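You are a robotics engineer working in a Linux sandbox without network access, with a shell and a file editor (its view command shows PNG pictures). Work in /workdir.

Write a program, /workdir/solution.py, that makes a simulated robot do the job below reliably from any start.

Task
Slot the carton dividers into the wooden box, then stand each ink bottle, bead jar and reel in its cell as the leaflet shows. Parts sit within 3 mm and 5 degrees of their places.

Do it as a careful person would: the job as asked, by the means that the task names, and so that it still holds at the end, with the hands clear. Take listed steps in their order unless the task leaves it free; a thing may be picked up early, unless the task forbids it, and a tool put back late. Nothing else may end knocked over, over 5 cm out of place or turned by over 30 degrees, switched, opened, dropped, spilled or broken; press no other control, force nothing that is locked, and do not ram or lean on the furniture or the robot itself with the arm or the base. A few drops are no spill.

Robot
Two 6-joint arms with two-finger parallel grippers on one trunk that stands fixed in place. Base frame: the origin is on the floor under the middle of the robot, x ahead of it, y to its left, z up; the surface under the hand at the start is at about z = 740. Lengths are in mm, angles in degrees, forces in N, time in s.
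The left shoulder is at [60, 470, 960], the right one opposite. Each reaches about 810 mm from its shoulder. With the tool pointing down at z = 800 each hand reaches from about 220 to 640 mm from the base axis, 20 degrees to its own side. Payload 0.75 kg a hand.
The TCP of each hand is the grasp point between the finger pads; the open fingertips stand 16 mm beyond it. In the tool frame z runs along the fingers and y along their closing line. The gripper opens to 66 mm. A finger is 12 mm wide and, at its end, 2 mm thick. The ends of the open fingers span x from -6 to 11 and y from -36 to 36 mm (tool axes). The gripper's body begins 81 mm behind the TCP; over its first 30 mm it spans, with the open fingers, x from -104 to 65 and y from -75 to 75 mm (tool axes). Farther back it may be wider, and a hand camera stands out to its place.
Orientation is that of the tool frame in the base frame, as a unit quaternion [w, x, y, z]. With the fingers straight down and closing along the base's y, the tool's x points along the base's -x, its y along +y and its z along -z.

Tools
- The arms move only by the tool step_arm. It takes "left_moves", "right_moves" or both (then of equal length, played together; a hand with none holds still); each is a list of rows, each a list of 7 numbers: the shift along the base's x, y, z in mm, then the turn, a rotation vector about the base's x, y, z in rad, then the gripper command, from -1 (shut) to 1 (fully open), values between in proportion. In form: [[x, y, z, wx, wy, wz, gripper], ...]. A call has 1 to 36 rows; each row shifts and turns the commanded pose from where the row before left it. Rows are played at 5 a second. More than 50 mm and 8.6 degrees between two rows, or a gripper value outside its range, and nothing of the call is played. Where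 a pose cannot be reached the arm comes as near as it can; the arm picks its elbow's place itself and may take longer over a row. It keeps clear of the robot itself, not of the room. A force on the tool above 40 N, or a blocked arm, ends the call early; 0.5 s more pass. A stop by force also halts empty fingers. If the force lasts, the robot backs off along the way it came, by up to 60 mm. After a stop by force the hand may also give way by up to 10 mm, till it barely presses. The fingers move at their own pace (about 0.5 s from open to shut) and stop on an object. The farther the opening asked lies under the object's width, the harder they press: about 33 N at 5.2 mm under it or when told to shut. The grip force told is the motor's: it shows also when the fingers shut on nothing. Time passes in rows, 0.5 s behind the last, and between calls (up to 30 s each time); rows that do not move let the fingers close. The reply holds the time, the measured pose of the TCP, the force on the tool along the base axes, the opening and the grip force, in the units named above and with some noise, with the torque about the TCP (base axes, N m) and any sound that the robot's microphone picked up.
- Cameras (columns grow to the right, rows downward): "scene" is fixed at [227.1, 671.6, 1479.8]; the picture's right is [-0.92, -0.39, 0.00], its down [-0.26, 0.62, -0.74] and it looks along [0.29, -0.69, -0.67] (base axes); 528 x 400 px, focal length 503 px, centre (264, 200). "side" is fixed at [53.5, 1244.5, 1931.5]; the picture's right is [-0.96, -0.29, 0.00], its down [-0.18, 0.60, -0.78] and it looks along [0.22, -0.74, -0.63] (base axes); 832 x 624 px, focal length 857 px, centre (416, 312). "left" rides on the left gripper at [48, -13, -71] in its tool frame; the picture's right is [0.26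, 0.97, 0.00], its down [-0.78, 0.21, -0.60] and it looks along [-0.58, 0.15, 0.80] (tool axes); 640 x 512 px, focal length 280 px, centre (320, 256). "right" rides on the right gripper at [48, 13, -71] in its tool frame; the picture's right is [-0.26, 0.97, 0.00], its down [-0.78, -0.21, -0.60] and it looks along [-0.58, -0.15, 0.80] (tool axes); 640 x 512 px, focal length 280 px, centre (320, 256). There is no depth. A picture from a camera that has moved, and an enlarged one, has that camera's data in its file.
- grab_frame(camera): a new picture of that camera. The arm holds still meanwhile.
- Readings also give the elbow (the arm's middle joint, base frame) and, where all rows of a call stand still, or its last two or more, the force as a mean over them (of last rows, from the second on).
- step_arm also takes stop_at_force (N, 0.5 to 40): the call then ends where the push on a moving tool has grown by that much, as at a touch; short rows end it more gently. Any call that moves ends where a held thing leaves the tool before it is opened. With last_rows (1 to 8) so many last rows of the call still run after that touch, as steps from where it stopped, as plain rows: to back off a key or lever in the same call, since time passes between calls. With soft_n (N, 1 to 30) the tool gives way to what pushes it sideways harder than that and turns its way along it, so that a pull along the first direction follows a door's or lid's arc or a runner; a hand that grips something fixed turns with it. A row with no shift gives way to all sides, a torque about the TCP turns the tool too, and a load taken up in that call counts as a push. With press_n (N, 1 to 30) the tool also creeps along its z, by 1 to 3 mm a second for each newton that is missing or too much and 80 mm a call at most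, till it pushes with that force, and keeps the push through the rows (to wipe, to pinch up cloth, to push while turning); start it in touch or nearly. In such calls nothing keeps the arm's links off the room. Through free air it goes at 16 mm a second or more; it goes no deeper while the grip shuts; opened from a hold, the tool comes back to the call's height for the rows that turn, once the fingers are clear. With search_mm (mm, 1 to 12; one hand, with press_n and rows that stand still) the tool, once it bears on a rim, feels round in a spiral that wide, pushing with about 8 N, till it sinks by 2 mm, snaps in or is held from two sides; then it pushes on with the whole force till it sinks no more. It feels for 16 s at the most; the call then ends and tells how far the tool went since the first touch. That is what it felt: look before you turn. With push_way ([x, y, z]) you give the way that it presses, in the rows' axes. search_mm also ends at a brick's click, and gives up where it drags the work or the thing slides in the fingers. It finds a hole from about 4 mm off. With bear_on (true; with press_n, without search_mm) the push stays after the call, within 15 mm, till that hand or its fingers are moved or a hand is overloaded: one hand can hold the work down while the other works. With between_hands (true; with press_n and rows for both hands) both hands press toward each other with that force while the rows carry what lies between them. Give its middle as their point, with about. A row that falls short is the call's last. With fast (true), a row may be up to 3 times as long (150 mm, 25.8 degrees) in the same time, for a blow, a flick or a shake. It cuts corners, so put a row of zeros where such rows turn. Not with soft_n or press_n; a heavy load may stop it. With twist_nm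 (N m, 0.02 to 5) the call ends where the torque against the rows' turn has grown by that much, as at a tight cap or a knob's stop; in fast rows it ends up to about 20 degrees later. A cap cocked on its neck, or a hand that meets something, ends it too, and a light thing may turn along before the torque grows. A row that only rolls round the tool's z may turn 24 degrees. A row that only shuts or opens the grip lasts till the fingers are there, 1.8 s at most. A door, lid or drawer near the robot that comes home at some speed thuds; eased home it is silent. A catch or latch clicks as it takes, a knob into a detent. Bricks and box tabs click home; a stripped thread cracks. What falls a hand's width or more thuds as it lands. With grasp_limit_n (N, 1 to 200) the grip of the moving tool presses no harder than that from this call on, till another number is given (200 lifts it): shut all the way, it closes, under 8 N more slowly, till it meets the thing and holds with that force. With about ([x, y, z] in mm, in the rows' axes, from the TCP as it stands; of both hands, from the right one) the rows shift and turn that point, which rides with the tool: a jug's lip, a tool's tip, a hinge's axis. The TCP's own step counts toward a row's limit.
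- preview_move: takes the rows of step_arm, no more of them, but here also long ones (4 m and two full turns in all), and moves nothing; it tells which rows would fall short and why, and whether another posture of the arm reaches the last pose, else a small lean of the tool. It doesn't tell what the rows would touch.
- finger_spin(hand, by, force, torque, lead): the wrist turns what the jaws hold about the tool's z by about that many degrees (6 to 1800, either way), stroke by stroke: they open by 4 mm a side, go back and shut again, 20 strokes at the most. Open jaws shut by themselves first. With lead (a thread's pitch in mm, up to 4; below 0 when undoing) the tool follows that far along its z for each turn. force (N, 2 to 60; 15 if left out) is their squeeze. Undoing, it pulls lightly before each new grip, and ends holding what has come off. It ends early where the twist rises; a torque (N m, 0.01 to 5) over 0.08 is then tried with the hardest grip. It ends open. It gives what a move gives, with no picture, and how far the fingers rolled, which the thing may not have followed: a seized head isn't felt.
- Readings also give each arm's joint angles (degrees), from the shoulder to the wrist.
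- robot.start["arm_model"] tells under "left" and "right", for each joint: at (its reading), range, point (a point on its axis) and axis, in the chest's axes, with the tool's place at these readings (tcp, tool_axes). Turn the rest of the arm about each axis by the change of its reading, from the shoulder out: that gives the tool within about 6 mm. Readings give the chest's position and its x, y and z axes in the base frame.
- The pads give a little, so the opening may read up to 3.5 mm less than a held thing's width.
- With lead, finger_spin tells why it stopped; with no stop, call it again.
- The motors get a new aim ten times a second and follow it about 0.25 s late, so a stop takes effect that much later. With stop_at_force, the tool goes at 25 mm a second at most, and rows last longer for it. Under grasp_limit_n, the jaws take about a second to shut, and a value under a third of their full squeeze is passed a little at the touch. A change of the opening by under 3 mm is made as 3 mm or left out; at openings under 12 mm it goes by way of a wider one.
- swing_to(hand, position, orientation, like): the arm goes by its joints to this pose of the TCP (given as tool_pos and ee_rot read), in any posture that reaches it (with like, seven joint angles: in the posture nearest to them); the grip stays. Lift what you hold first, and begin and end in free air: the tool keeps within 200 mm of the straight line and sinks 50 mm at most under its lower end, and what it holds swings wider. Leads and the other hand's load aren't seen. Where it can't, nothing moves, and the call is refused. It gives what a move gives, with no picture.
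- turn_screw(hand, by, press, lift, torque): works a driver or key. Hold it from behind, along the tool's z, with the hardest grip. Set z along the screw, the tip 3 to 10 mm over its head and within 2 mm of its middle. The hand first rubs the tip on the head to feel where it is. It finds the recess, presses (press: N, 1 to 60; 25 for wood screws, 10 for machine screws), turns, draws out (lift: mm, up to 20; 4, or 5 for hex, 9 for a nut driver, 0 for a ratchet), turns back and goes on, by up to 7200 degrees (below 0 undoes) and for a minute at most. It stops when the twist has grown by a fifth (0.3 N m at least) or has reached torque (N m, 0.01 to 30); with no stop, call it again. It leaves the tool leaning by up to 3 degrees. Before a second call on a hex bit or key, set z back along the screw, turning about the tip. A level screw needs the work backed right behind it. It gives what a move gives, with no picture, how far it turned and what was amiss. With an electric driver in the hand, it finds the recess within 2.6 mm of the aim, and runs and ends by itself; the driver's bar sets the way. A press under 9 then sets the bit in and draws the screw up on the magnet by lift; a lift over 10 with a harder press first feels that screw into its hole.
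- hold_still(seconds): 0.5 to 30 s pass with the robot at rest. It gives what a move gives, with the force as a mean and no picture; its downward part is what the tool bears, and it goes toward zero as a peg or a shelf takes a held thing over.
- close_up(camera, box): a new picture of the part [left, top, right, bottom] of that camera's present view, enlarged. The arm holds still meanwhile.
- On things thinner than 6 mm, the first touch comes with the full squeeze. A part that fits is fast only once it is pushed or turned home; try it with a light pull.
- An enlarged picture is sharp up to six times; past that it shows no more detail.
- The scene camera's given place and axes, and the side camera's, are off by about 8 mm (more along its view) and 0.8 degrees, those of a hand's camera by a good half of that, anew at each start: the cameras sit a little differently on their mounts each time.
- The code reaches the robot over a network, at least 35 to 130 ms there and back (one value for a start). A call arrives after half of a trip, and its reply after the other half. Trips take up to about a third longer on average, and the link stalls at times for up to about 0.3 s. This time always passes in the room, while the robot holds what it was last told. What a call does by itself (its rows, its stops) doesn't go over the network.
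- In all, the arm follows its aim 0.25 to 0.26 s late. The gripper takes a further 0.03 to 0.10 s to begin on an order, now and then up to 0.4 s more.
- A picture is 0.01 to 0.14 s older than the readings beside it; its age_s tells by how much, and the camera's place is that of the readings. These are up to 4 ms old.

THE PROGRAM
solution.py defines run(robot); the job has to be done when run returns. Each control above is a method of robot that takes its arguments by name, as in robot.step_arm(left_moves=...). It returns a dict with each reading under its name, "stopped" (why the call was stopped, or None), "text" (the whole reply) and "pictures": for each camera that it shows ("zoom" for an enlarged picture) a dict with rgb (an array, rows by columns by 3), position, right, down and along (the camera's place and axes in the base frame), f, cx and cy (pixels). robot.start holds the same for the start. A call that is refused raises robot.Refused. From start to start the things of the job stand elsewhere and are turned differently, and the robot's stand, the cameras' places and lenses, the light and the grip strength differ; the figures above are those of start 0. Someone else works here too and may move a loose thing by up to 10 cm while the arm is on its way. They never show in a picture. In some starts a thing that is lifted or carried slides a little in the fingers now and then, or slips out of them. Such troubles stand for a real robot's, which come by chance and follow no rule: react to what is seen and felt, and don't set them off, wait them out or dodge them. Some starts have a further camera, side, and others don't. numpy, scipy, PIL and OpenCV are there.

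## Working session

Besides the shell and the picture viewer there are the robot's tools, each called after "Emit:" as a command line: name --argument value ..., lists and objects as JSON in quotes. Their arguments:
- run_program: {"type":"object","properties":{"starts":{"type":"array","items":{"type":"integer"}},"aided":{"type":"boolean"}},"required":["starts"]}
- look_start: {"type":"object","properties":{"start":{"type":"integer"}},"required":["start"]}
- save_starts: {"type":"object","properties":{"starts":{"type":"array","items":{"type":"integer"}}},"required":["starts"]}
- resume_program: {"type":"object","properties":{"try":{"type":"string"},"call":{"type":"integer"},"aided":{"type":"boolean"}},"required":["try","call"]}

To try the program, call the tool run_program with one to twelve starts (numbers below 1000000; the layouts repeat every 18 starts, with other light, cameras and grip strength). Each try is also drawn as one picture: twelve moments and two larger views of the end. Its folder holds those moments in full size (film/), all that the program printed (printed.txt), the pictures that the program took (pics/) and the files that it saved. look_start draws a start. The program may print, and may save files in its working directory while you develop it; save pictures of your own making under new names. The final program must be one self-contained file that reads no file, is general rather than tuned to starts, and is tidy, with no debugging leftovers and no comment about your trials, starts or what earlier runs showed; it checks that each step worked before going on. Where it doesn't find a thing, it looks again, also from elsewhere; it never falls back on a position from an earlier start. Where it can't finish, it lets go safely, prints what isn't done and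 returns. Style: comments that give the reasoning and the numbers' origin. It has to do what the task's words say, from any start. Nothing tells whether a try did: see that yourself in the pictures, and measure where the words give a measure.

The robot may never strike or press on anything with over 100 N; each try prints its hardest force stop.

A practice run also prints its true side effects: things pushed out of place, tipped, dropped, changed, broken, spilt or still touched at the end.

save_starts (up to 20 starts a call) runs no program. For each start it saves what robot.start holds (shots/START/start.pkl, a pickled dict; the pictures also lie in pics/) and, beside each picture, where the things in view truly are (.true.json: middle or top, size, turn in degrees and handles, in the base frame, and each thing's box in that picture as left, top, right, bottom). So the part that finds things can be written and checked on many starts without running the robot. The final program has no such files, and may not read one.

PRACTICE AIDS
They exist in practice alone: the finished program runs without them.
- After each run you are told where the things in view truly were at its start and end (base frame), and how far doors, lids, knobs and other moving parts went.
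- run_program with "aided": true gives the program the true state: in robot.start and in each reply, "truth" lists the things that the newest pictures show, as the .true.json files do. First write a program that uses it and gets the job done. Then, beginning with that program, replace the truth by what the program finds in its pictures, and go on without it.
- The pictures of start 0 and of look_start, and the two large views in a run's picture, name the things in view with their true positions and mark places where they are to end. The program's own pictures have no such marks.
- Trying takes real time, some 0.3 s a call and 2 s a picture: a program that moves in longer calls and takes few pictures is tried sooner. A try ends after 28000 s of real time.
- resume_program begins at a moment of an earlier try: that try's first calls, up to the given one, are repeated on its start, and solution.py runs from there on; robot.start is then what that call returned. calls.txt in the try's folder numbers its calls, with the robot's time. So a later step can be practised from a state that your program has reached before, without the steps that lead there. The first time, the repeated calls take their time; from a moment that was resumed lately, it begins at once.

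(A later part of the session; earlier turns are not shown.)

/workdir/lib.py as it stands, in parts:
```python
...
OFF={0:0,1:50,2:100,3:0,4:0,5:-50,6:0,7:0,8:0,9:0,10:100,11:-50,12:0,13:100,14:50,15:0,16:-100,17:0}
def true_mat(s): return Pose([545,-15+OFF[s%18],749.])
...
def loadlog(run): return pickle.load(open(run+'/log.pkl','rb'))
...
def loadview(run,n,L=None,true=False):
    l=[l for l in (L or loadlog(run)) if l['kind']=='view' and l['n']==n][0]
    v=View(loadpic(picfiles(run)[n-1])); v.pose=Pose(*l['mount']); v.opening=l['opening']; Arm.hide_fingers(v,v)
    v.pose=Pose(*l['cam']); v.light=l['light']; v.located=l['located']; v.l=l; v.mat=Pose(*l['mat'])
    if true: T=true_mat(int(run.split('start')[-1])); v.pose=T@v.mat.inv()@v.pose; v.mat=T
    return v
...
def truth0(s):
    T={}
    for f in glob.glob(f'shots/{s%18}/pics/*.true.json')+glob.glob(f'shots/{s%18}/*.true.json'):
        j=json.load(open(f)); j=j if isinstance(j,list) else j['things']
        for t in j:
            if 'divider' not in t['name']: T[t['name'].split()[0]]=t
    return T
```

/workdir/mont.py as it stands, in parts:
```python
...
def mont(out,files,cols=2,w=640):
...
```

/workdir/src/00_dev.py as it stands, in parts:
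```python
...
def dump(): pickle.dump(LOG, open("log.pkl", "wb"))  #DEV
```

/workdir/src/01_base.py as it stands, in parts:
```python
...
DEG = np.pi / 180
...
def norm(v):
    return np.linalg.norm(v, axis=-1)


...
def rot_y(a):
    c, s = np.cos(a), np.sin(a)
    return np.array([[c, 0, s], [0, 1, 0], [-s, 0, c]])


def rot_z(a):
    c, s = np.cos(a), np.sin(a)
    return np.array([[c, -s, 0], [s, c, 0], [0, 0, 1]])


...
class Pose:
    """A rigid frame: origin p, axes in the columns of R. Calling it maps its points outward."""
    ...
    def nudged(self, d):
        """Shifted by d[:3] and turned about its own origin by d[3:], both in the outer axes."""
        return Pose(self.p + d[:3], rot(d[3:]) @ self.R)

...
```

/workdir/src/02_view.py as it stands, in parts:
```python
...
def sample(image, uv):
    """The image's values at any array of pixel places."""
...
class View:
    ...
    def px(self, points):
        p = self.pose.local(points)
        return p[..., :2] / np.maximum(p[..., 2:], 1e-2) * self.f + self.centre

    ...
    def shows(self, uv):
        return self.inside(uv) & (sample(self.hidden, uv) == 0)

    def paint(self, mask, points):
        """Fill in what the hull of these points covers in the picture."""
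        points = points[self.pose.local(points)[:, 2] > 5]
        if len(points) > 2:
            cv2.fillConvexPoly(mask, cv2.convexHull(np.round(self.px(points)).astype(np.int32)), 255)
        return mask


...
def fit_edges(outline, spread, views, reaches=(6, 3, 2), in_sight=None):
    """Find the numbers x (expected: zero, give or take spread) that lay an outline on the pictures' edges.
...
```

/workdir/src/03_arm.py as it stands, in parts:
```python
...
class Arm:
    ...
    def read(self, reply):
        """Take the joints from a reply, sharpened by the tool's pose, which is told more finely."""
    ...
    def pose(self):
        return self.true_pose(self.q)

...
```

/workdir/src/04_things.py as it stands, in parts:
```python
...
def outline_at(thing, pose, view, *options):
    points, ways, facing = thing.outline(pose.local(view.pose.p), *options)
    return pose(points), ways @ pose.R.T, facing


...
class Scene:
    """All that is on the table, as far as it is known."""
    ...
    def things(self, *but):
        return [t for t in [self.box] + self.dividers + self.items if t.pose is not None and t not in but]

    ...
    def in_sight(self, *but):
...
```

Emit:
run_program --starts '[19,20,21,22,24,29,31,32,34,17]'

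```text
start 19: the program ran to its end; ended at 36 s after 31 calls; force stops 0; side effects: none; picture: runs/008_start19/film.png
truly, at the start (base frame, mm): long divider middle [565.0, 295.0, 760.0], turned -90.0 degrees; long divider middle [605.0, 295.0, 760.0], turned -90.0 degrees; short divider middle [445.0, 295.0, 760.0], turned -90.0 degrees; short divider middle [485.0, 295.0, 760.0], turned -90.0 degrees; short divider middle [525.0, 295.0, 760.0], turned -90.0 degrees; red ink bottle middle [650.0, -119.0, 778.0], turned -6.0 degrees; yellow ink bottle middle [317.0, 88.0, 769.0], turned 128.0 degrees; green ink bottle middle [684.0, -220.0, 778.0], turned 99.0 degrees; blue ink bottle middle [747.0, -275.0, 756.0], turned 89.0 degrees; pink bead jar middle [428.0, -206.0, 772.0], turned 17.0 degrees; teal bead jar middle [636.0, 75.0, 772.0], turned 101.0 degrees; purple bead jar middle [524.0, -183.0, 772.0], turned 24.0 degrees; orange bead jar middle [580.0, -125.0, 772.0], turned -90.0 degrees; white thread reel middle [637.0, -33.0, 775.0], turned -70.0 degrees; brown thread reel middle [656.0, 25.0, 775.0], turned -101.0 degrees; grey thread reel middle [522.0, -281.0, 775.0], turned 74.0 degrees
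truly, at the end (base frame, mm): long divider middle [565.0, 295.0, 760.0], turned -90.0 degrees; long divider middle [605.0, 295.0, 760.0], turned -90.0 degrees; short divider middle [445.0, 295.0, 760.0], turned -90.0 degrees; short divider middle [485.0, 295.0, 760.0], turned -90.0 degrees; short divider middle [525.0, 295.0, 760.0], turned -90.0 degrees; red ink bottle middle [650.0, -119.0, 778.0], turned -6.0 degrees; yellow ink bottle middle [317.0, 88.0, 769.0], turned 128.0 degrees; green ink bottle middle [684.0, -220.0, 778.0], turned 99.0 degrees; blue ink bottle middle [747.0, -275.0, 756.0], turned 89.0 degrees; pink bead jar middle [428.0, -206.0, 772.0], turned 17.0 degrees; teal bead jar middle [636.0, 75.0, 772.0], turned 101.0 degrees; purple bead jar middle [524.0, -183.0, 772.0], turned 24.0 degrees; orange bead jar middle [580.0, -125.0, 772.0], turned -90.0 degrees; white thread reel middle [637.0, -33.0, 775.0], turned -70.0 degrees; brown thread reel middle [656.0, 25.0, 775.0], turned -101.0 degrees; grey thread reel middle [522.0, -281.0, 775.0], turned 74.0 degrees

start 20: the program ran to its end; ended at 35 s after 31 calls; force stops 0; side effects: none; picture: runs/008_start20/film.png
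truly, at the start (base frame, mm): long divider middle [565.0, 345.0, 760.0], turned -90.0 degrees; long divider middle [605.0, 345.0, 760.0], turned -90.0 degrees; short divider middle [445.0, 345.0, 760.0], turned -90.0 degrees; short divider middle [485.0, 345.0, 760.0], turned -90.0 degrees; short divider middle [525.0, 345.0, 760.0], turned -90.0 degrees; red ink bottle middle [669.0, -140.0, 778.0], turned -46.0 degrees; yellow ink bottle middle [340.0, -92.0, 756.0], turned 87.0 degrees; green ink bottle middle [625.0, -333.0, 756.0], turned -180.0 degrees; blue ink bottle middle [610.0, -225.0, 778.0], turned -92.0 degrees; pink bead jar middle [466.0, -279.0, 772.0], turned 48.0 degrees; teal bead jar middle [500.0, -118.0, 772.0], turned -18.0 degrees; purple bead jar middle [631.0, 108.0, 772.0], turned 16.0 degrees; orange bead jar middle [631.0, 216.0, 772.0], turned -155.0 degrees; white thread reel middle [556.0, -61.0, 775.0], turned 87.0 degrees; brown thread reel middle [670.0, 34.0, 775.0], turned 131.0 degrees; grey thread reel middle [539.0, -262.0, 775.0], turned 33.0 degrees
truly, at the end (base frame, mm): long divider middle [565.0, 345.0, 760.0], turned -90.0 degrees; long divider middle [605.0, 345.0, 760.0], turned -90.0 degrees; short divider middle [445.0, 345.0, 760.0], turned -90.0 degrees; short divider middle [485.0, 345.0, 760.0], turned -90.0 degrees; short divider middle [525.0, 345.0, 760.0], turned -90.0 degrees; red ink bottle middle [669.0, -140.0, 778.0], turned -46.0 degrees; yellow ink bottle middle [340.0, -92.0, 756.0], turned 87.0 degrees; green ink bottle middle [625.0, -333.0, 756.0], turned -180.0 degrees; blue ink bottle middle [610.0, -225.0, 778.0], turned -92.0 degrees; pink bead jar middle [466.0, -279.0, 772.0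], turned 48.0 degrees; teal bead jar middle [500.0, -118.0, 772.0], turned -18.0 degrees; purple bead jar middle [631.0, 108.0, 772.0], turned 16.0 degrees; orange bead jar middle [631.0, 216.0, 772.0], turned -155.0 degrees; white thread reel middle [556.0, -61.0, 775.0], turned 87.0 degrees; brown thread reel middle [670.0, 34.0, 775.0], turned 131.0 degrees; grey thread reel middle [539.0, -262.0, 775.0], turned 33.0 degrees

start 21: the program ran to its end; ended at 35 s after 31 calls; force stops 0; side effects: none; picture: runs/008_start21/film.png
truly, at the start (base frame, mm): long divider middle [565.0, 245.0, 760.0], turned -90.0 degrees; long divider middle [605.0, 245.0, 760.0], turned -90.0 degrees; short divider middle [445.0, 245.0, 760.0], turned -90.0 degrees; short divider middle [485.0, 245.0, 760.0], turned -90.0 degrees; short divider middle [525.0, 245.0, 760.0], turned -90.0 degrees; red ink bottle middle [634.0, -244.0, 778.0], turned -15.0 degrees; yellow ink bottle middle [351.0, -138.0, 756.0], turned 87.0 degrees; green ink bottle middle [569.0, -440.0, 756.0], turned -180.0 degrees; blue ink bottle middle [509.0, -365.0, 778.0], turned -109.0 degrees; pink bead jar middle [343.0, -285.0, 757.0], turned 92.0 degrees; teal bead jar middle [672.0, -145.0, 772.0], turned 135.0 degrees; purple bead jar middle [510.0, -237.0, 772.0], turned -90.0 degrees; orange bead jar middle [658.0, 116.0, 772.0], turned 60.0 degrees; white thread reel middle [659.0, -78.0, 775.0], turned 58.0 degrees; brown thread reel middle [510.0, -175.0, 775.0], turned -90.0 degrees; grey thread reel middle [654.0, -366.0, 775.0], turned 155.0 degrees
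truly, at the end (base frame, mm): long divider middle [565.0, 245.0, 760.0], turned -90.0 degrees; long divider middle [605.0, 245.0, 760.0], turned -90.0 degrees; short divider middle [445.0, 245.0, 760.0], turned -90.0 degrees; short divider middle [485.0, 245.0, 760.0], turned -90.0 degrees; short divider middle [525.0, 245.0, 760.0], turned -90.0 degrees; red ink bottle middle [634.0, -244.0, 778.0], turned -15.0 degrees; yellow ink bottle middle [351.0, -138.0, 756.0], turned 87.0 degrees; green ink bottle middle [569.0, -440.0, 756.0], turned -180.0 degrees; blue ink bottle middle [509.0, -365.0, 778.0], turned -109.0 degrees; pink bead jar middle [343.0, -285.0, 757.0], turned 92.0 degrees; teal bead jar middle [672.0, -145.0, 772.0], turned 135.0 degrees; purple bead jar middle [510.0, -237.0, 772.0], turned -90.0 degrees; orange bead jar middle [658.0, 116.0, 772.0], turned 60.0 degrees; white thread reel middle [659.0, -78.0, 775.0], turned 58.0 degrees; brown thread reel middle [510.0, -175.0, 775.0], turned -90.0 degrees; grey thread reel middle [654.0, -366.0, 775.0], turned 155.0 degrees
24/23 p11 look right True [-0.68 -4.91 -0.39] [-0.06 -0.08 0.04]

start 22: the program ran to its end; ended at 34 s after 31 calls; force stops 0; side effects: none; picture: runs/008_start22/film.png
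truly, at the start (base frame, mm): long divider middle [565.0, 245.0, 760.0], turned -90.0 degrees; long divider middle [605.0, 245.0, 760.0], turned -90.0 degrees; short divider middle [445.0, 245.0, 760.0], turned -90.0 degrees; short divider middle [485.0, 245.0, 760.0], turned -90.0 degrees; short divider middle [525.0, 245.0, 760.0], turned -90.0 degrees; red ink bottle middle [633.0, -76.0, 778.0], turned 160.0 degrees; yellow ink bottle middle [292.0, -79.0, 769.0], turned -37.0 degrees; green ink bottle middle [739.0, -353.0, 756.0], turned -89.0 degrees; blue ink bottle middle [604.0, -272.0, 778.0], turned -48.0 degrees; pink bead jar middle [480.0, -291.0, 772.0], turned 178.0 degrees; teal bead jar middle [647.0, 46.0, 772.0], turned 143.0 degrees; purple bead jar middle [510.0, -237.0, 772.0], turned -90.0 degrees; orange bead jar middle [673.0, -176.0, 772.0], turned -121.0 degrees; white thread reel middle [662.0, -242.0, 775.0], turned -122.0 degrees; brown thread reel middle [546.0, -183.0, 775.0], turned 91.0 degrees; grey thread reel middle [530.0, -360.0, 775.0], turned -162.0 degrees
truly, at the end (base frame, mm): long divider middle [565.0, 245.0, 760.0], turned -90.0 degrees; long divider middle [605.0, 245.0, 760.0], turned -90.0 degrees; short divider middle [445.0, 245.0, 760.0], turned -90.0 degrees; short divider middle [485.0, 245.0, 760.0], turned -90.0 degrees; short divider middle [525.0, 245.0, 760.0], turned -90.0 degrees; red ink bottle middle [633.0, -76.0, 778.0], turned 160.0 degrees; yellow ink bottle middle [292.0, -79.0, 769.0], turned -37.0 degrees; green ink bottle middle [739.0, -353.0, 756.0], turned -89.0 degrees; blue ink bottle middle [604.0, -272.0, 778.0], turned -48.0 degrees; pink bead jar middle [480.0, -291.0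, 772.0], turned 178.0 degrees; teal bead jar middle [647.0, 46.0, 772.0], turned 143.0 degrees; purple bead jar middle [510.0, -237.0, 772.0], turned -90.0 degrees; orange bead jar middle [673.0, -176.0, 772.0], turned -121.0 degrees; white thread reel middle [662.0, -242.0, 775.0], turned -122.0 degrees; brown thread reel middle [546.0, -183.0, 775.0], turned 91.0 degrees; grey thread reel middle [530.0, -360.0, 775.0], turned -162.0 degrees
7/8 p4 look left True [-0.69 4.68 0.03] [0.2 0.01 0.01]

start 24: the program ran to its end; ended at 36 s after 31 calls; force stops 0; side effects: none; picture: runs/008_start24/film.png
truly, at the start (base frame, mm): long divider middle [565.0, 245.0, 760.0], turned -90.0 degrees; long divider middle [605.0, 245.0, 760.0], turned -90.0 degrees; short divider middle [445.0, 245.0, 760.0], turned -90.0 degrees; short divider middle [485.0, 245.0, 760.0], turned -90.0 degrees; short divider middle [525.0, 245.0, 760.0], turned -90.0 degrees; red ink bottle middle [650.0, -60.0, 778.0], turned 122.0 degrees; yellow ink bottle middle [335.0, -29.0, 769.0], turned 140.0 degrees; green ink bottle middle [748.0, -308.0, 756.0], turned -88.0 degrees; blue ink bottle middle [599.0, -261.0, 778.0], turned 74.0 degrees; pink bead jar middle [377.0, -255.0, 763.0], turned -98.0 degrees; teal bead jar middle [637.0, -143.0, 772.0], turned 43.0 degrees; purple bead jar middle [510.0, -237.0, 772.0], turned -90.0 degrees; orange bead jar middle [580.0, -175.0, 772.0], turned -90.0 degrees; white thread reel middle [650.0, -237.0, 775.0], turned -90.0 degrees; brown thread reel middle [664.0, 20.0, 775.0], turned 148.0 degrees; grey thread reel middle [676.0, -377.0, 775.0], turned 178.0 degrees
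truly, at the end (base frame, mm): long divider middle [565.0, 245.0, 760.0], turned -90.0 degrees; long divider middle [605.0, 245.0, 760.0], turned -90.0 degrees; short divider middle [445.0, 245.0, 760.0], turned -90.0 degrees; short divider middle [485.0, 245.0, 760.0], turned -90.0 degrees; short divider middle [525.0, 245.0, 760.0], turned -90.0 degrees; red ink bottle middle [650.0, -60.0, 778.0], turned 122.0 degrees; yellow ink bottle middle [335.0, -29.0, 769.0], turned 140.0 degrees; green ink bottle middle [748.0, -308.0, 756.0], turned -88.0 degrees; blue ink bottle middle [599.0, -261.0, 778.0], turned 74.0 degrees; pink bead jar middle [377.0, -255.0, 763.0], turned -98.0 degrees; teal bead jar middle [637.0, -143.0, 772.0], turned 43.0 degrees; purple bead jar middle [510.0, -237.0, 772.0], turned -90.0 degrees; orange bead jar middle [580.0, -175.0, 772.0], turned -90.0 degrees; white thread reel middle [650.0, -237.0, 775.0], turned -90.0 degrees; brown thread reel middle [664.0, 20.0, 775.0], turned 148.0 degrees; grey thread reel middle [676.0, -377.0, 775.0], turned 178.0 degrees

start 29: the program ran to its end; ended at 36 s after 31 calls; force stops 0; side effects: none; picture: runs/008_start29/film.png
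truly, at the start (base frame, mm): long divider middle [565.0, 195.0, 760.0], turned -90.0 degrees; long divider middle [605.0, 195.0, 760.0], turned -90.0 degrees; short divider middle [445.0, 195.0, 760.0], turned -90.0 degrees; short divider middle [485.0, 195.0, 760.0], turned -90.0 degrees; short divider middle [525.0, 195.0, 760.0], turned -90.0 degrees; red ink bottle middle [630.0, -79.0, 778.0], turned 9.0 degrees; yellow ink bottle middle [400.0, -194.0, 778.0], turned -80.0 degrees; green ink bottle middle [740.0, -415.0, 756.0], turned -84.0 degrees; blue ink bottle middle [536.0, -395.0, 778.0], turned -26.0 degrees; pink bead jar middle [473.0, -334.0, 772.0], turned 106.0 degrees; teal bead jar middle [635.0, -235.0, 772.0], turned 167.0 degrees; purple bead jar middle [660.0, -157.0, 772.0], turned 139.0 degrees; orange bead jar middle [580.0, -225.0, 772.0], turned -90.0 degrees; white thread reel middle [650.0, -287.0, 775.0], turned -90.0 degrees; brown thread reel middle [510.0, -225.0, 775.0], turned -90.0 degrees; grey thread reel middle [640.0, -420.0, 775.0], turned -28.0 degrees
truly, at the end (base frame, mm): long divider middle [565.0, 195.0, 760.0], turned -90.0 degrees; long divider middle [605.0, 195.0, 760.0], turned -90.0 degrees; short divider middle [445.0, 195.0, 760.0], turned -90.0 degrees; short divider middle [485.0, 195.0, 760.0], turned -90.0 degrees; short divider middle [525.0, 195.0, 760.0], turned -90.0 degrees; red ink bottle middle [630.0, -79.0, 778.0], turned 9.0 degrees; yellow ink bottle middle [400.0, -194.0, 778.0], turned -80.0 degrees; green ink bottle middle [740.0, -415.0, 756.0], turned -84.0 degrees; blue ink bottle middle [536.0, -395.0, 778.0], turned -26.0 degrees; pink bead jar middle [473.0, -334.0, 772.0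], turned 106.0 degrees; teal bead jar middle [635.0, -235.0, 772.0], turned 167.0 degrees; purple bead jar middle [660.0, -157.0, 772.0], turned 139.0 degrees; orange bead jar middle [580.0, -225.0, 772.0], turned -90.0 degrees; white thread reel middle [650.0, -287.0, 775.0], turned -90.0 degrees; brown thread reel middle [510.0, -225.0, 775.0], turned -90.0 degrees; grey thread reel middle [640.0, -420.0, 775.0], turned -28.0 degrees

start 31: the program ran to its end; ended at 35 s after 31 calls; force stops 0; side effects: none; picture: runs/008_start31/film.png
truly, at the start (base frame, mm): long divider middle [565.0, 345.0, 760.0], turned -90.0 degrees; long divider middle [605.0, 345.0, 760.0], turned -90.0 degrees; short divider middle [445.0, 345.0, 760.0], turned -90.0 degrees; short divider middle [485.0, 345.0, 760.0], turned -90.0 degrees; short divider middle [525.0, 345.0, 760.0], turned -90.0 degrees; red ink bottle middle [653.0, 55.0, 778.0], turned -155.0 degrees; yellow ink bottle middle [282.0, 55.0, 769.0], turned -106.0 degrees; green ink bottle middle [634.0, -239.0, 778.0], turned -106.0 degrees; blue ink bottle middle [560.0, -152.0, 778.0], turned -165.0 degrees; pink bead jar middle [351.0, -282.0, 757.0], turned -90.0 degrees; teal bead jar middle [665.0, -38.0, 772.0], turned -40.0 degrees; purple bead jar middle [510.0, -137.0, 772.0], turned -90.0 degrees; orange bead jar middle [673.0, 200.0, 772.0], turned -32.0 degrees; white thread reel middle [650.0, -137.0, 775.0], turned -90.0 degrees; brown thread reel middle [510.0, -75.0, 775.0], turned -90.0 degrees; grey thread reel middle [593.0, -334.0, 756.0], turned -180.0 degrees
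truly, at the end (base frame, mm): long divider middle [565.0, 345.0, 760.0], turned -90.0 degrees; long divider middle [605.0, 345.0, 760.0], turned -90.0 degrees; short divider middle [445.0, 345.0, 760.0], turned -90.0 degrees; short divider middle [485.0, 345.0, 760.0], turned -90.0 degrees; short divider middle [525.0, 345.0, 760.0], turned -90.0 degrees; red ink bottle middle [653.0, 55.0, 778.0], turned -155.0 degrees; yellow ink bottle middle [282.0, 55.0, 769.0], turned -106.0 degrees; green ink bottle middle [634.0, -239.0, 778.0], turned -106.0 degrees; blue ink bottle middle [560.0, -152.0, 778.0], turned -165.0 degrees; pink bead jar middle [351.0, -282.0, 757.0], turned -90.0 degrees; teal bead jar middle [665.0, -38.0, 772.0], turned -40.0 degrees; purple bead jar middle [510.0, -137.0, 772.0], turned -90.0 degrees; orange bead jar middle [673.0, 200.0, 772.0], turned -32.0 degrees; white thread reel middle [650.0, -137.0, 775.0], turned -90.0 degrees; brown thread reel middle [510.0, -75.0, 775.0], turned -90.0 degrees; grey thread reel middle [593.0, -334.0, 756.0], turned -180.0 degrees
7/8 p4 look left True [-1.08 5.42 -0.01] [0.04 0.17 0.01]

start 32: the program ran to its end; ended at 36 s after 31 calls; force stops 0; side effects: none; picture: runs/008_start32/film.png
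truly, at the start (base frame, mm): long divider middle [565.0, 295.0, 760.0], turned -90.0 degrees; long divider middle [605.0, 295.0, 760.0], turned -90.0 degrees; short divider middle [445.0, 295.0, 760.0], turned -90.0 degrees; short divider middle [485.0, 295.0, 760.0], turned -90.0 degrees; short divider middle [525.0, 295.0, 760.0], turned -90.0 degrees; red ink bottle middle [605.0, -187.0, 778.0], turned -99.0 degrees; yellow ink bottle middle [376.0, -67.0, 769.0], turned -166.0 degrees; green ink bottle middle [527.0, -297.0, 778.0], turned 99.0 degrees; blue ink bottle middle [588.0, -271.0, 778.0], turned -158.0 degrees; pink bead jar middle [409.0, -156.0, 772.0], turned -90.0 degrees; teal bead jar middle [669.0, 30.0, 772.0], turned -124.0 degrees; purple bead jar middle [510.0, -187.0, 772.0], turned -90.0 degrees; orange bead jar middle [644.0, 91.0, 772.0], turned -112.0 degrees; white thread reel middle [566.0, -97.0, 775.0], turned 48.0 degrees; brown thread reel middle [639.0, -87.0, 775.0], turned 165.0 degrees; grey thread reel middle [734.0, -308.0, 756.0], turned 90.0 degrees
truly, at the end (base frame, mm): long divider middle [565.0, 295.0, 760.0], turned -90.0 degrees; long divider middle [605.0, 295.0, 760.0], turned -90.0 degrees; short divider middle [445.0, 295.0, 760.0], turned -90.0 degrees; short divider middle [485.0, 295.0, 760.0], turned -90.0 degrees; short divider middle [525.0, 295.0, 760.0], turned -90.0 degrees; red ink bottle middle [605.0, -187.0, 778.0], turned -99.0 degrees; yellow ink bottle middle [376.0, -67.0, 769.0], turned -166.0 degrees; green ink bottle middle [527.0, -297.0, 778.0], turned 99.0 degrees; blue ink bottle middle [588.0, -271.0, 778.0], turned -158.0 degrees; pink bead jar middle [409.0, -156.0, 772.0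], turned -90.0 degrees; teal bead jar middle [669.0, 30.0, 772.0], turned -124.0 degrees; purple bead jar middle [510.0, -187.0, 772.0], turned -90.0 degrees; orange bead jar middle [644.0, 91.0, 772.0], turned -112.0 degrees; white thread reel middle [566.0, -97.0, 775.0], turned 48.0 degrees; brown thread reel middle [639.0, -87.0, 775.0], turned 165.0 degrees; grey thread reel middle [734.0, -308.0, 756.0], turned 90.0 degrees
8/8 p4 look left True [0.27 -4.06 0.33] [-0.19 0.03 -0.05]
26/23 p11 look right True [-0.12 -6.63 -0.68] [-0.44 -0.07 -0.14]

start 34: the program ran to its end; ended at 36 s after 31 calls; force stops 0; side effects: none; picture: runs/008_start34/film.png
truly, at the start (base frame, mm): long divider middle [565.0, 145.0, 760.0], turned -90.0 degrees; long divider middle [605.0, 145.0, 760.0], turned -90.0 degrees; short divider middle [445.0, 145.0, 760.0], turned -90.0 degrees; short divider middle [485.0, 145.0, 760.0], turned -90.0 degrees; short divider middle [525.0, 145.0, 760.0], turned -90.0 degrees; red ink bottle middle [604.0, -256.0, 778.0], turned 52.0 degrees; yellow ink bottle middle [399.0, -220.0, 778.0], turned 72.0 degrees; green ink bottle middle [599.0, -458.0, 778.0], turned -173.0 degrees; blue ink bottle middle [526.0, -439.0, 778.0], turned -170.0 degrees; pink bead jar middle [429.0, -311.0, 772.0], turned 64.0 degrees; teal bead jar middle [665.0, -242.0, 772.0], turned 36.0 degrees; purple bead jar middle [506.0, -262.0, 772.0], turned 162.0 degrees; orange bead jar middle [662.0, -162.0, 772.0], turned 33.0 degrees; white thread reel middle [509.0, -345.0, 775.0], turned 78.0 degrees; brown thread reel middle [599.0, 16.0, 775.0], turned -57.0 degrees; grey thread reel middle [655.0, -403.0, 775.0], turned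 -27.0 degrees
truly, at the end (base frame, mm): long divider middle [565.0, 145.0, 760.0], turned -90.0 degrees; long divider middle [605.0, 145.0, 760.0], turned -90.0 degrees; short divider middle [445.0, 145.0, 760.0], turned -90.0 degrees; short divider middle [485.0, 145.0, 760.0], turned -90.0 degrees; short divider middle [525.0, 145.0, 760.0], turned -90.0 degrees; red ink bottle middle [604.0, -256.0, 778.0], turned 52.0 degrees; yellow ink bottle middle [399.0, -220.0, 778.0], turned 72.0 degrees; green ink bottle middle [599.0, -458.0, 778.0], turned -173.0 degrees; blue ink bottle middle [526.0, -439.0, 778.0], turned -170.0 degrees; pink bead jar middle [429.0, -311.0, 772.0], turned 64.0 degrees; teal bead jar middle [665.0, -242.0, 772.0], turned 36.0 degrees; purple bead jar middle [506.0, -262.0, 772.0], turned 162.0 degrees; orange bead jar middle [662.0, -162.0, 772.0], turned 33.0 degrees; white thread reel middle [509.0, -345.0, 775.0], turned 78.0 degrees; brown thread reel middle [599.0, 16.0, 775.0], turned -57.0 degrees; grey thread reel middle [655.0, -403.0, 775.0], turned -27.0 degrees

start 17: the program ran to its end; ended at 33 s after 31 calls; force stops 0; side effects: none; picture: runs/008_start17/film.png
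truly, at the start (base frame, mm): long divider middle [565.0, 245.0, 760.0], turned -90.0 degrees; long divider middle [605.0, 245.0, 760.0], turned -90.0 degrees; short divider middle [445.0, 245.0, 760.0], turned -90.0 degrees; short divider middle [485.0, 245.0, 760.0], turned -90.0 degrees; short divider middle [525.0, 245.0, 760.0], turned -90.0 degrees; red ink bottle middle [682.0, -151.0, 778.0], turned -147.0 degrees; yellow ink bottle middle [305.0, -112.0, 769.0], turned -47.0 degrees; green ink bottle middle [632.0, -331.0, 778.0], turned 107.0 degrees; blue ink bottle middle [528.0, -329.0, 778.0], turned -54.0 degrees; pink bead jar middle [315.0, -307.0, 763.0], turned 0.0 degrees; teal bead jar middle [666.0, -60.0, 772.0], turned 39.0 degrees; purple bead jar middle [510.0, -237.0, 772.0], turned -90.0 degrees; orange bead jar middle [614.0, -157.0, 772.0], turned 144.0 degrees; white thread reel middle [650.0, -237.0, 775.0], turned -90.0 degrees; brown thread reel middle [510.0, -175.0, 775.0], turned -90.0 degrees; grey thread reel middle [734.0, -359.0, 756.0], turned -91.0 degrees
truly, at the end (base frame, mm): long divider middle [565.0, 245.0, 760.0], turned -90.0 degrees; long divider middle [605.0, 245.0, 760.0], turned -90.0 degrees; short divider middle [445.0, 245.0, 760.0], turned -90.0 degrees; short divider middle [485.0, 245.0, 760.0], turned -90.0 degrees; short divider middle [525.0, 245.0, 760.0], turned -90.0 degrees; red ink bottle middle [682.0, -151.0, 778.0], turned -147.0 degrees; yellow ink bottle middle [305.0, -112.0, 769.0], turned -47.0 degrees; green ink bottle middle [632.0, -331.0, 778.0], turned 107.0 degrees; blue ink bottle middle [528.0, -329.0, 778.0], turned -54.0 degrees; pink bead jar middle [315.0, -307.0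, 763.0], turned 0.0 degrees; teal bead jar middle [666.0, -60.0, 772.0], turned 39.0 degrees; purple bead jar middle [510.0, -237.0, 772.0], turned -90.0 degrees; orange bead jar middle [614.0, -157.0, 772.0], turned 144.0 degrees; white thread reel middle [650.0, -237.0, 775.0], turned -90.0 degrees; brown thread reel middle [510.0, -175.0, 775.0], turned -90.0 degrees; grey thread reel middle [734.0, -359.0, 756.0], turned -91.0 degrees
```

```bash
cd /workdir && cat >> lib.py <<'E'
def allviews(run,true=True,zoom=False):
    L=loadlog(run); return [loadview(run,l['n'],L,true) for l in L if l['kind']=='view' and (zoom or not l.get('zoom'))]
def true_scene(s):
    S=Scene(true_mat(s)); T=truth0(s)
    for it in S.items:
        if it.colour in T:
            t=T[it.colour]; R=np.eye(3) if t['tilt']<30 else rot_z(t['yaw']*DEG)@rot_y(np.pi/2)
            it.pose=Pose(t['centre']-R@it.middle,R)
    return S
SURV=[17,19,20,21,22,24,29,31,32,34]
E
cat > exp/t5.py <<'E'
from lib import *
ims=[v.rgb for v in allviews('runs/008_start21')]
ims+=[loadview(f'runs/008_start{s}',15).rgb[::-1,::-1] for s in SURV]
mont('pics/m.png',ims,5,380)
E
./py exp/t5.py
```

```text
(no output)
```

View /workdir/pics/m.png

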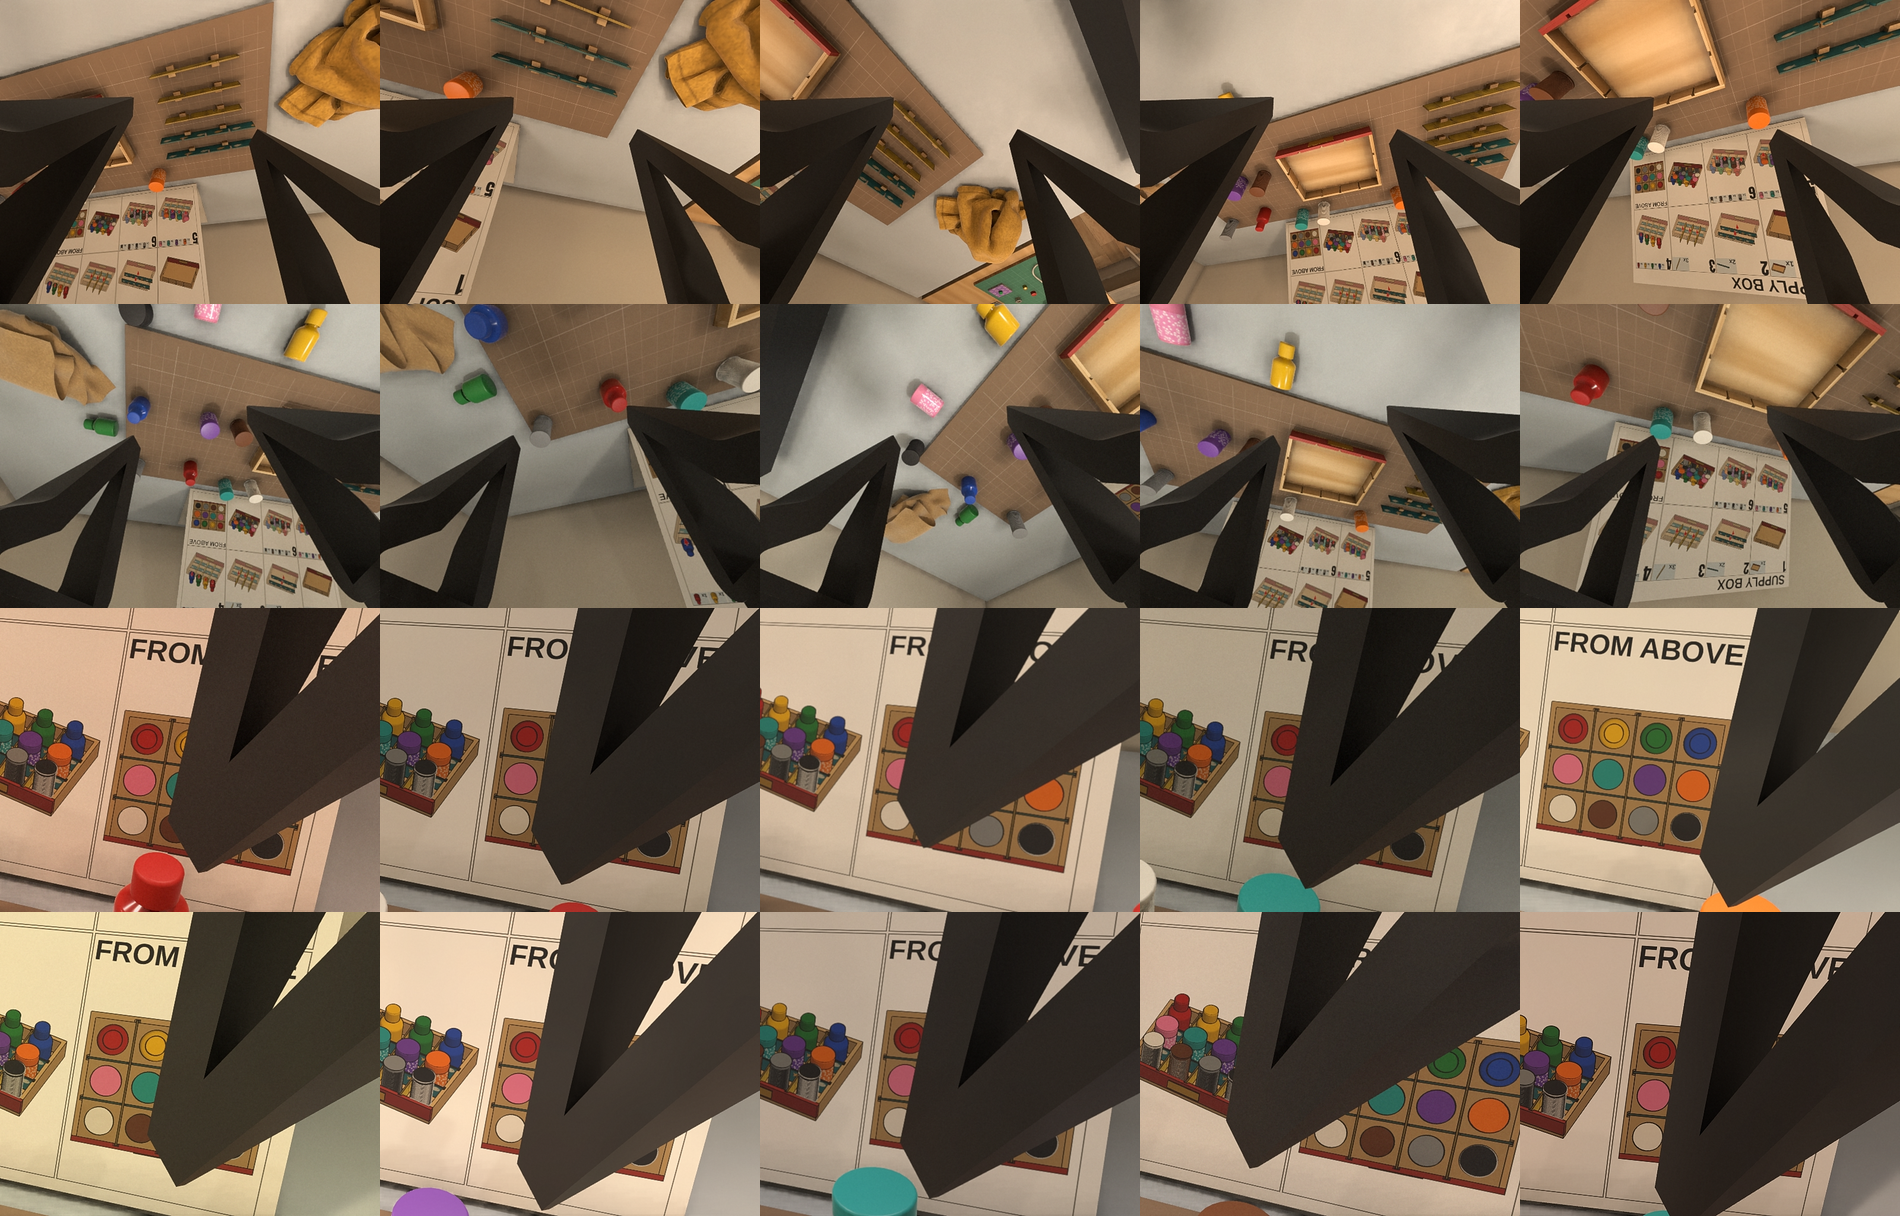

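```bash
cd /workdir && python3 - <<'E'
t=open('/workdir/lib.py').read()
t=t.replace("rot_z(t['yaw']*DEG)@rot_y(np.pi/2)\n","rot_z(t['yaw']*DEG+np.pi/2)@rot_y(np.pi/2)\n            if R[2,2]<.5 and R[:,2]@((t['centre']-S.mat.p)*[1,1,0])<0: R=rot_z(np.pi)@R\n")
open('/workdir/lib.py','w').write(t)
E
cat > exp/t6.py <<'E'
from lib import *
D={};E=[]
for s in SURV:
    V=allviews(f'runs/008_start{s}'); S=true_scene(s)
    for d,x in zip(S.dividers,(565,605,445,485,525)): d.pose=Pose([x,245+OFF[s%18],749],rot_z(-np.pi/2))
    for it in S.things():
        if isinstance(it,Item):
            f=fit_edges(lambda x,v:outline_at(it,it.pose.nudged(np.r_[x[:2],0,0,0,x[2]]),v),[2,2,.05],V,(4,2),S.in_sight(it)); E.append((*f.x[:2],f.share,f.shown))
            if f.share<.7 or norm(f.x[:2])>1.2: print(s,it.name,it.stands,f.x,round(f.share,2),f.shown)
        for v in V:
            m=v.paint(np.zeros_like(v.hidden),it.pose(it.hull[:24] if 'bottle' in it.name else it.hull)); m=cv2.erode(m,np.ones((5,5)if isinstance(it,Item) else (3,3)))&~v.hidden
            for o in S.things(it):
                if norm(o.centre-v.pose.p)<norm(it.centre-v.pose.p): m&=~v.paint(np.zeros_like(m),o.pose(o.hull))
            c=v.log[m>0]-v.light
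            if len(c)>150: D.setdefault(it.name,[]).append(c[np.random.randint(len(c),size=100)])
    for v in V:
        uv=v.px(S.mat([[-230,y,-9] for y in range(-400,400,10)]+[[220,y,-9] for y in range(-450,-250,10)])); c=sample(v.log,uv)[v.shows(uv)]-v.light
        if len(c)>5: D.setdefault('table',[]).append(c[np.random.randint(len(c),size=100)])
E=np.array(E); print(E.mean(0),E.std(0),E.min(0))
M=np.array([[1,-1,0],[0,1,-1],[1/3,1/3,1/3]])
for n,c in D.items():
    c=np.array(c); t=c@M.T; a=t.reshape(-1,3); print('%-14s'%n,np.round(np.exp(np.median(c.reshape(-1,3),0))-8),*np.percentile(a,[5,50,95],axis=0).T,'med sd',np.median(t,1).std(0))
pickle.dump(D,open('exp/col.pkl','wb'))
E
./py exp/t6.py
```

```text
29 green bottle False [-0.21  2.48 -0.08] 0.96 300
[  0.32   0.25   0.91 238.8 ] [ 0.28  0.27  0.06 68.86] [-0.77 -0.38  0.76 33.  ]
long divider   [38. 56. 49.] [-0.56 -0.25  0.22] [0.02 0.11 0.34] [3.65 4.   4.72] med sd [0.1  0.02 0.13]
short divider  [106.  76.  27.] [0.23 0.3  0.35] [0.45 0.86 1.14] [3.9  4.23 4.95] med sd [0.02 0.12 0.21]
red bottle     [124.  30.  21.] [0.88 1.23 1.4 ] [0.1  0.25 0.42] [3.41 3.97 4.57] med sd [0.06 0.03 0.12]
yellow bottle  [214. 157.  41.] [0.1  0.3  0.35] [0.52 1.13 1.62] [4.4  4.8  5.19] med sd [0.05 0.17 0.14]
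green bottle   [46. 85. 42.] [-0.72 -0.58 -0.32] [0.41 0.67 0.78] [3.67 4.14 4.57] med sd [0.05 0.04 0.19]
blue bottle    [ 43.  56. 108.] [-0.36 -0.23  0.  ] [-0.68 -0.6  -0.43] [3.86 4.29 4.86] med sd [0.05 0.03 0.15]
pink jar       [231. 151. 176.] [0.16 0.44 0.63] [-0.18 -0.13 -0.04] [4.6  5.26 5.43] med sd [0.09 0.03 0.25]
teal jar       [ 62. 104.  94.] [-0.87 -0.61 -0.19] [0.04 0.09 0.16] [4.06 4.52 5.01] med sd [0.1  0.02 0.19]
purple jar     [110.  76. 114.] [0.26 0.42 0.56] [-0.67 -0.49 -0.21] [4.13 4.66 5.15] med sd [0.05 0.08 0.25]
orange jar     [171.  90.  42.] [0.41 0.6  0.78] [0.4  0.74 1.29] [4.04 4.54 5.11] med sd [0.07 0.15 0.25]
white reel     [174. 151. 132.] [0.02 0.13 0.18] [0.01 0.11 0.17] [4.6  5.07 5.58] med sd [0.03 0.03 0.21]
brown reel     [82. 48. 32.] [0.33 0.47 0.55] [0.18 0.34 0.47] [3.64 4.07 4.89] med sd [0.04 0.06 0.3 ]
grey reel      [115. 104.  99.] [0.06 0.08 0.12] [0.02 0.05 0.09] [4.27 4.74 5.17] med sd [0.01 0.01 0.19]
table          [190. 178. 171.] [-0.17  0.06  0.07] [0.01 0.04 0.15] [4.52 5.23 5.42] med sd [0.05 0.01 0.18]
```

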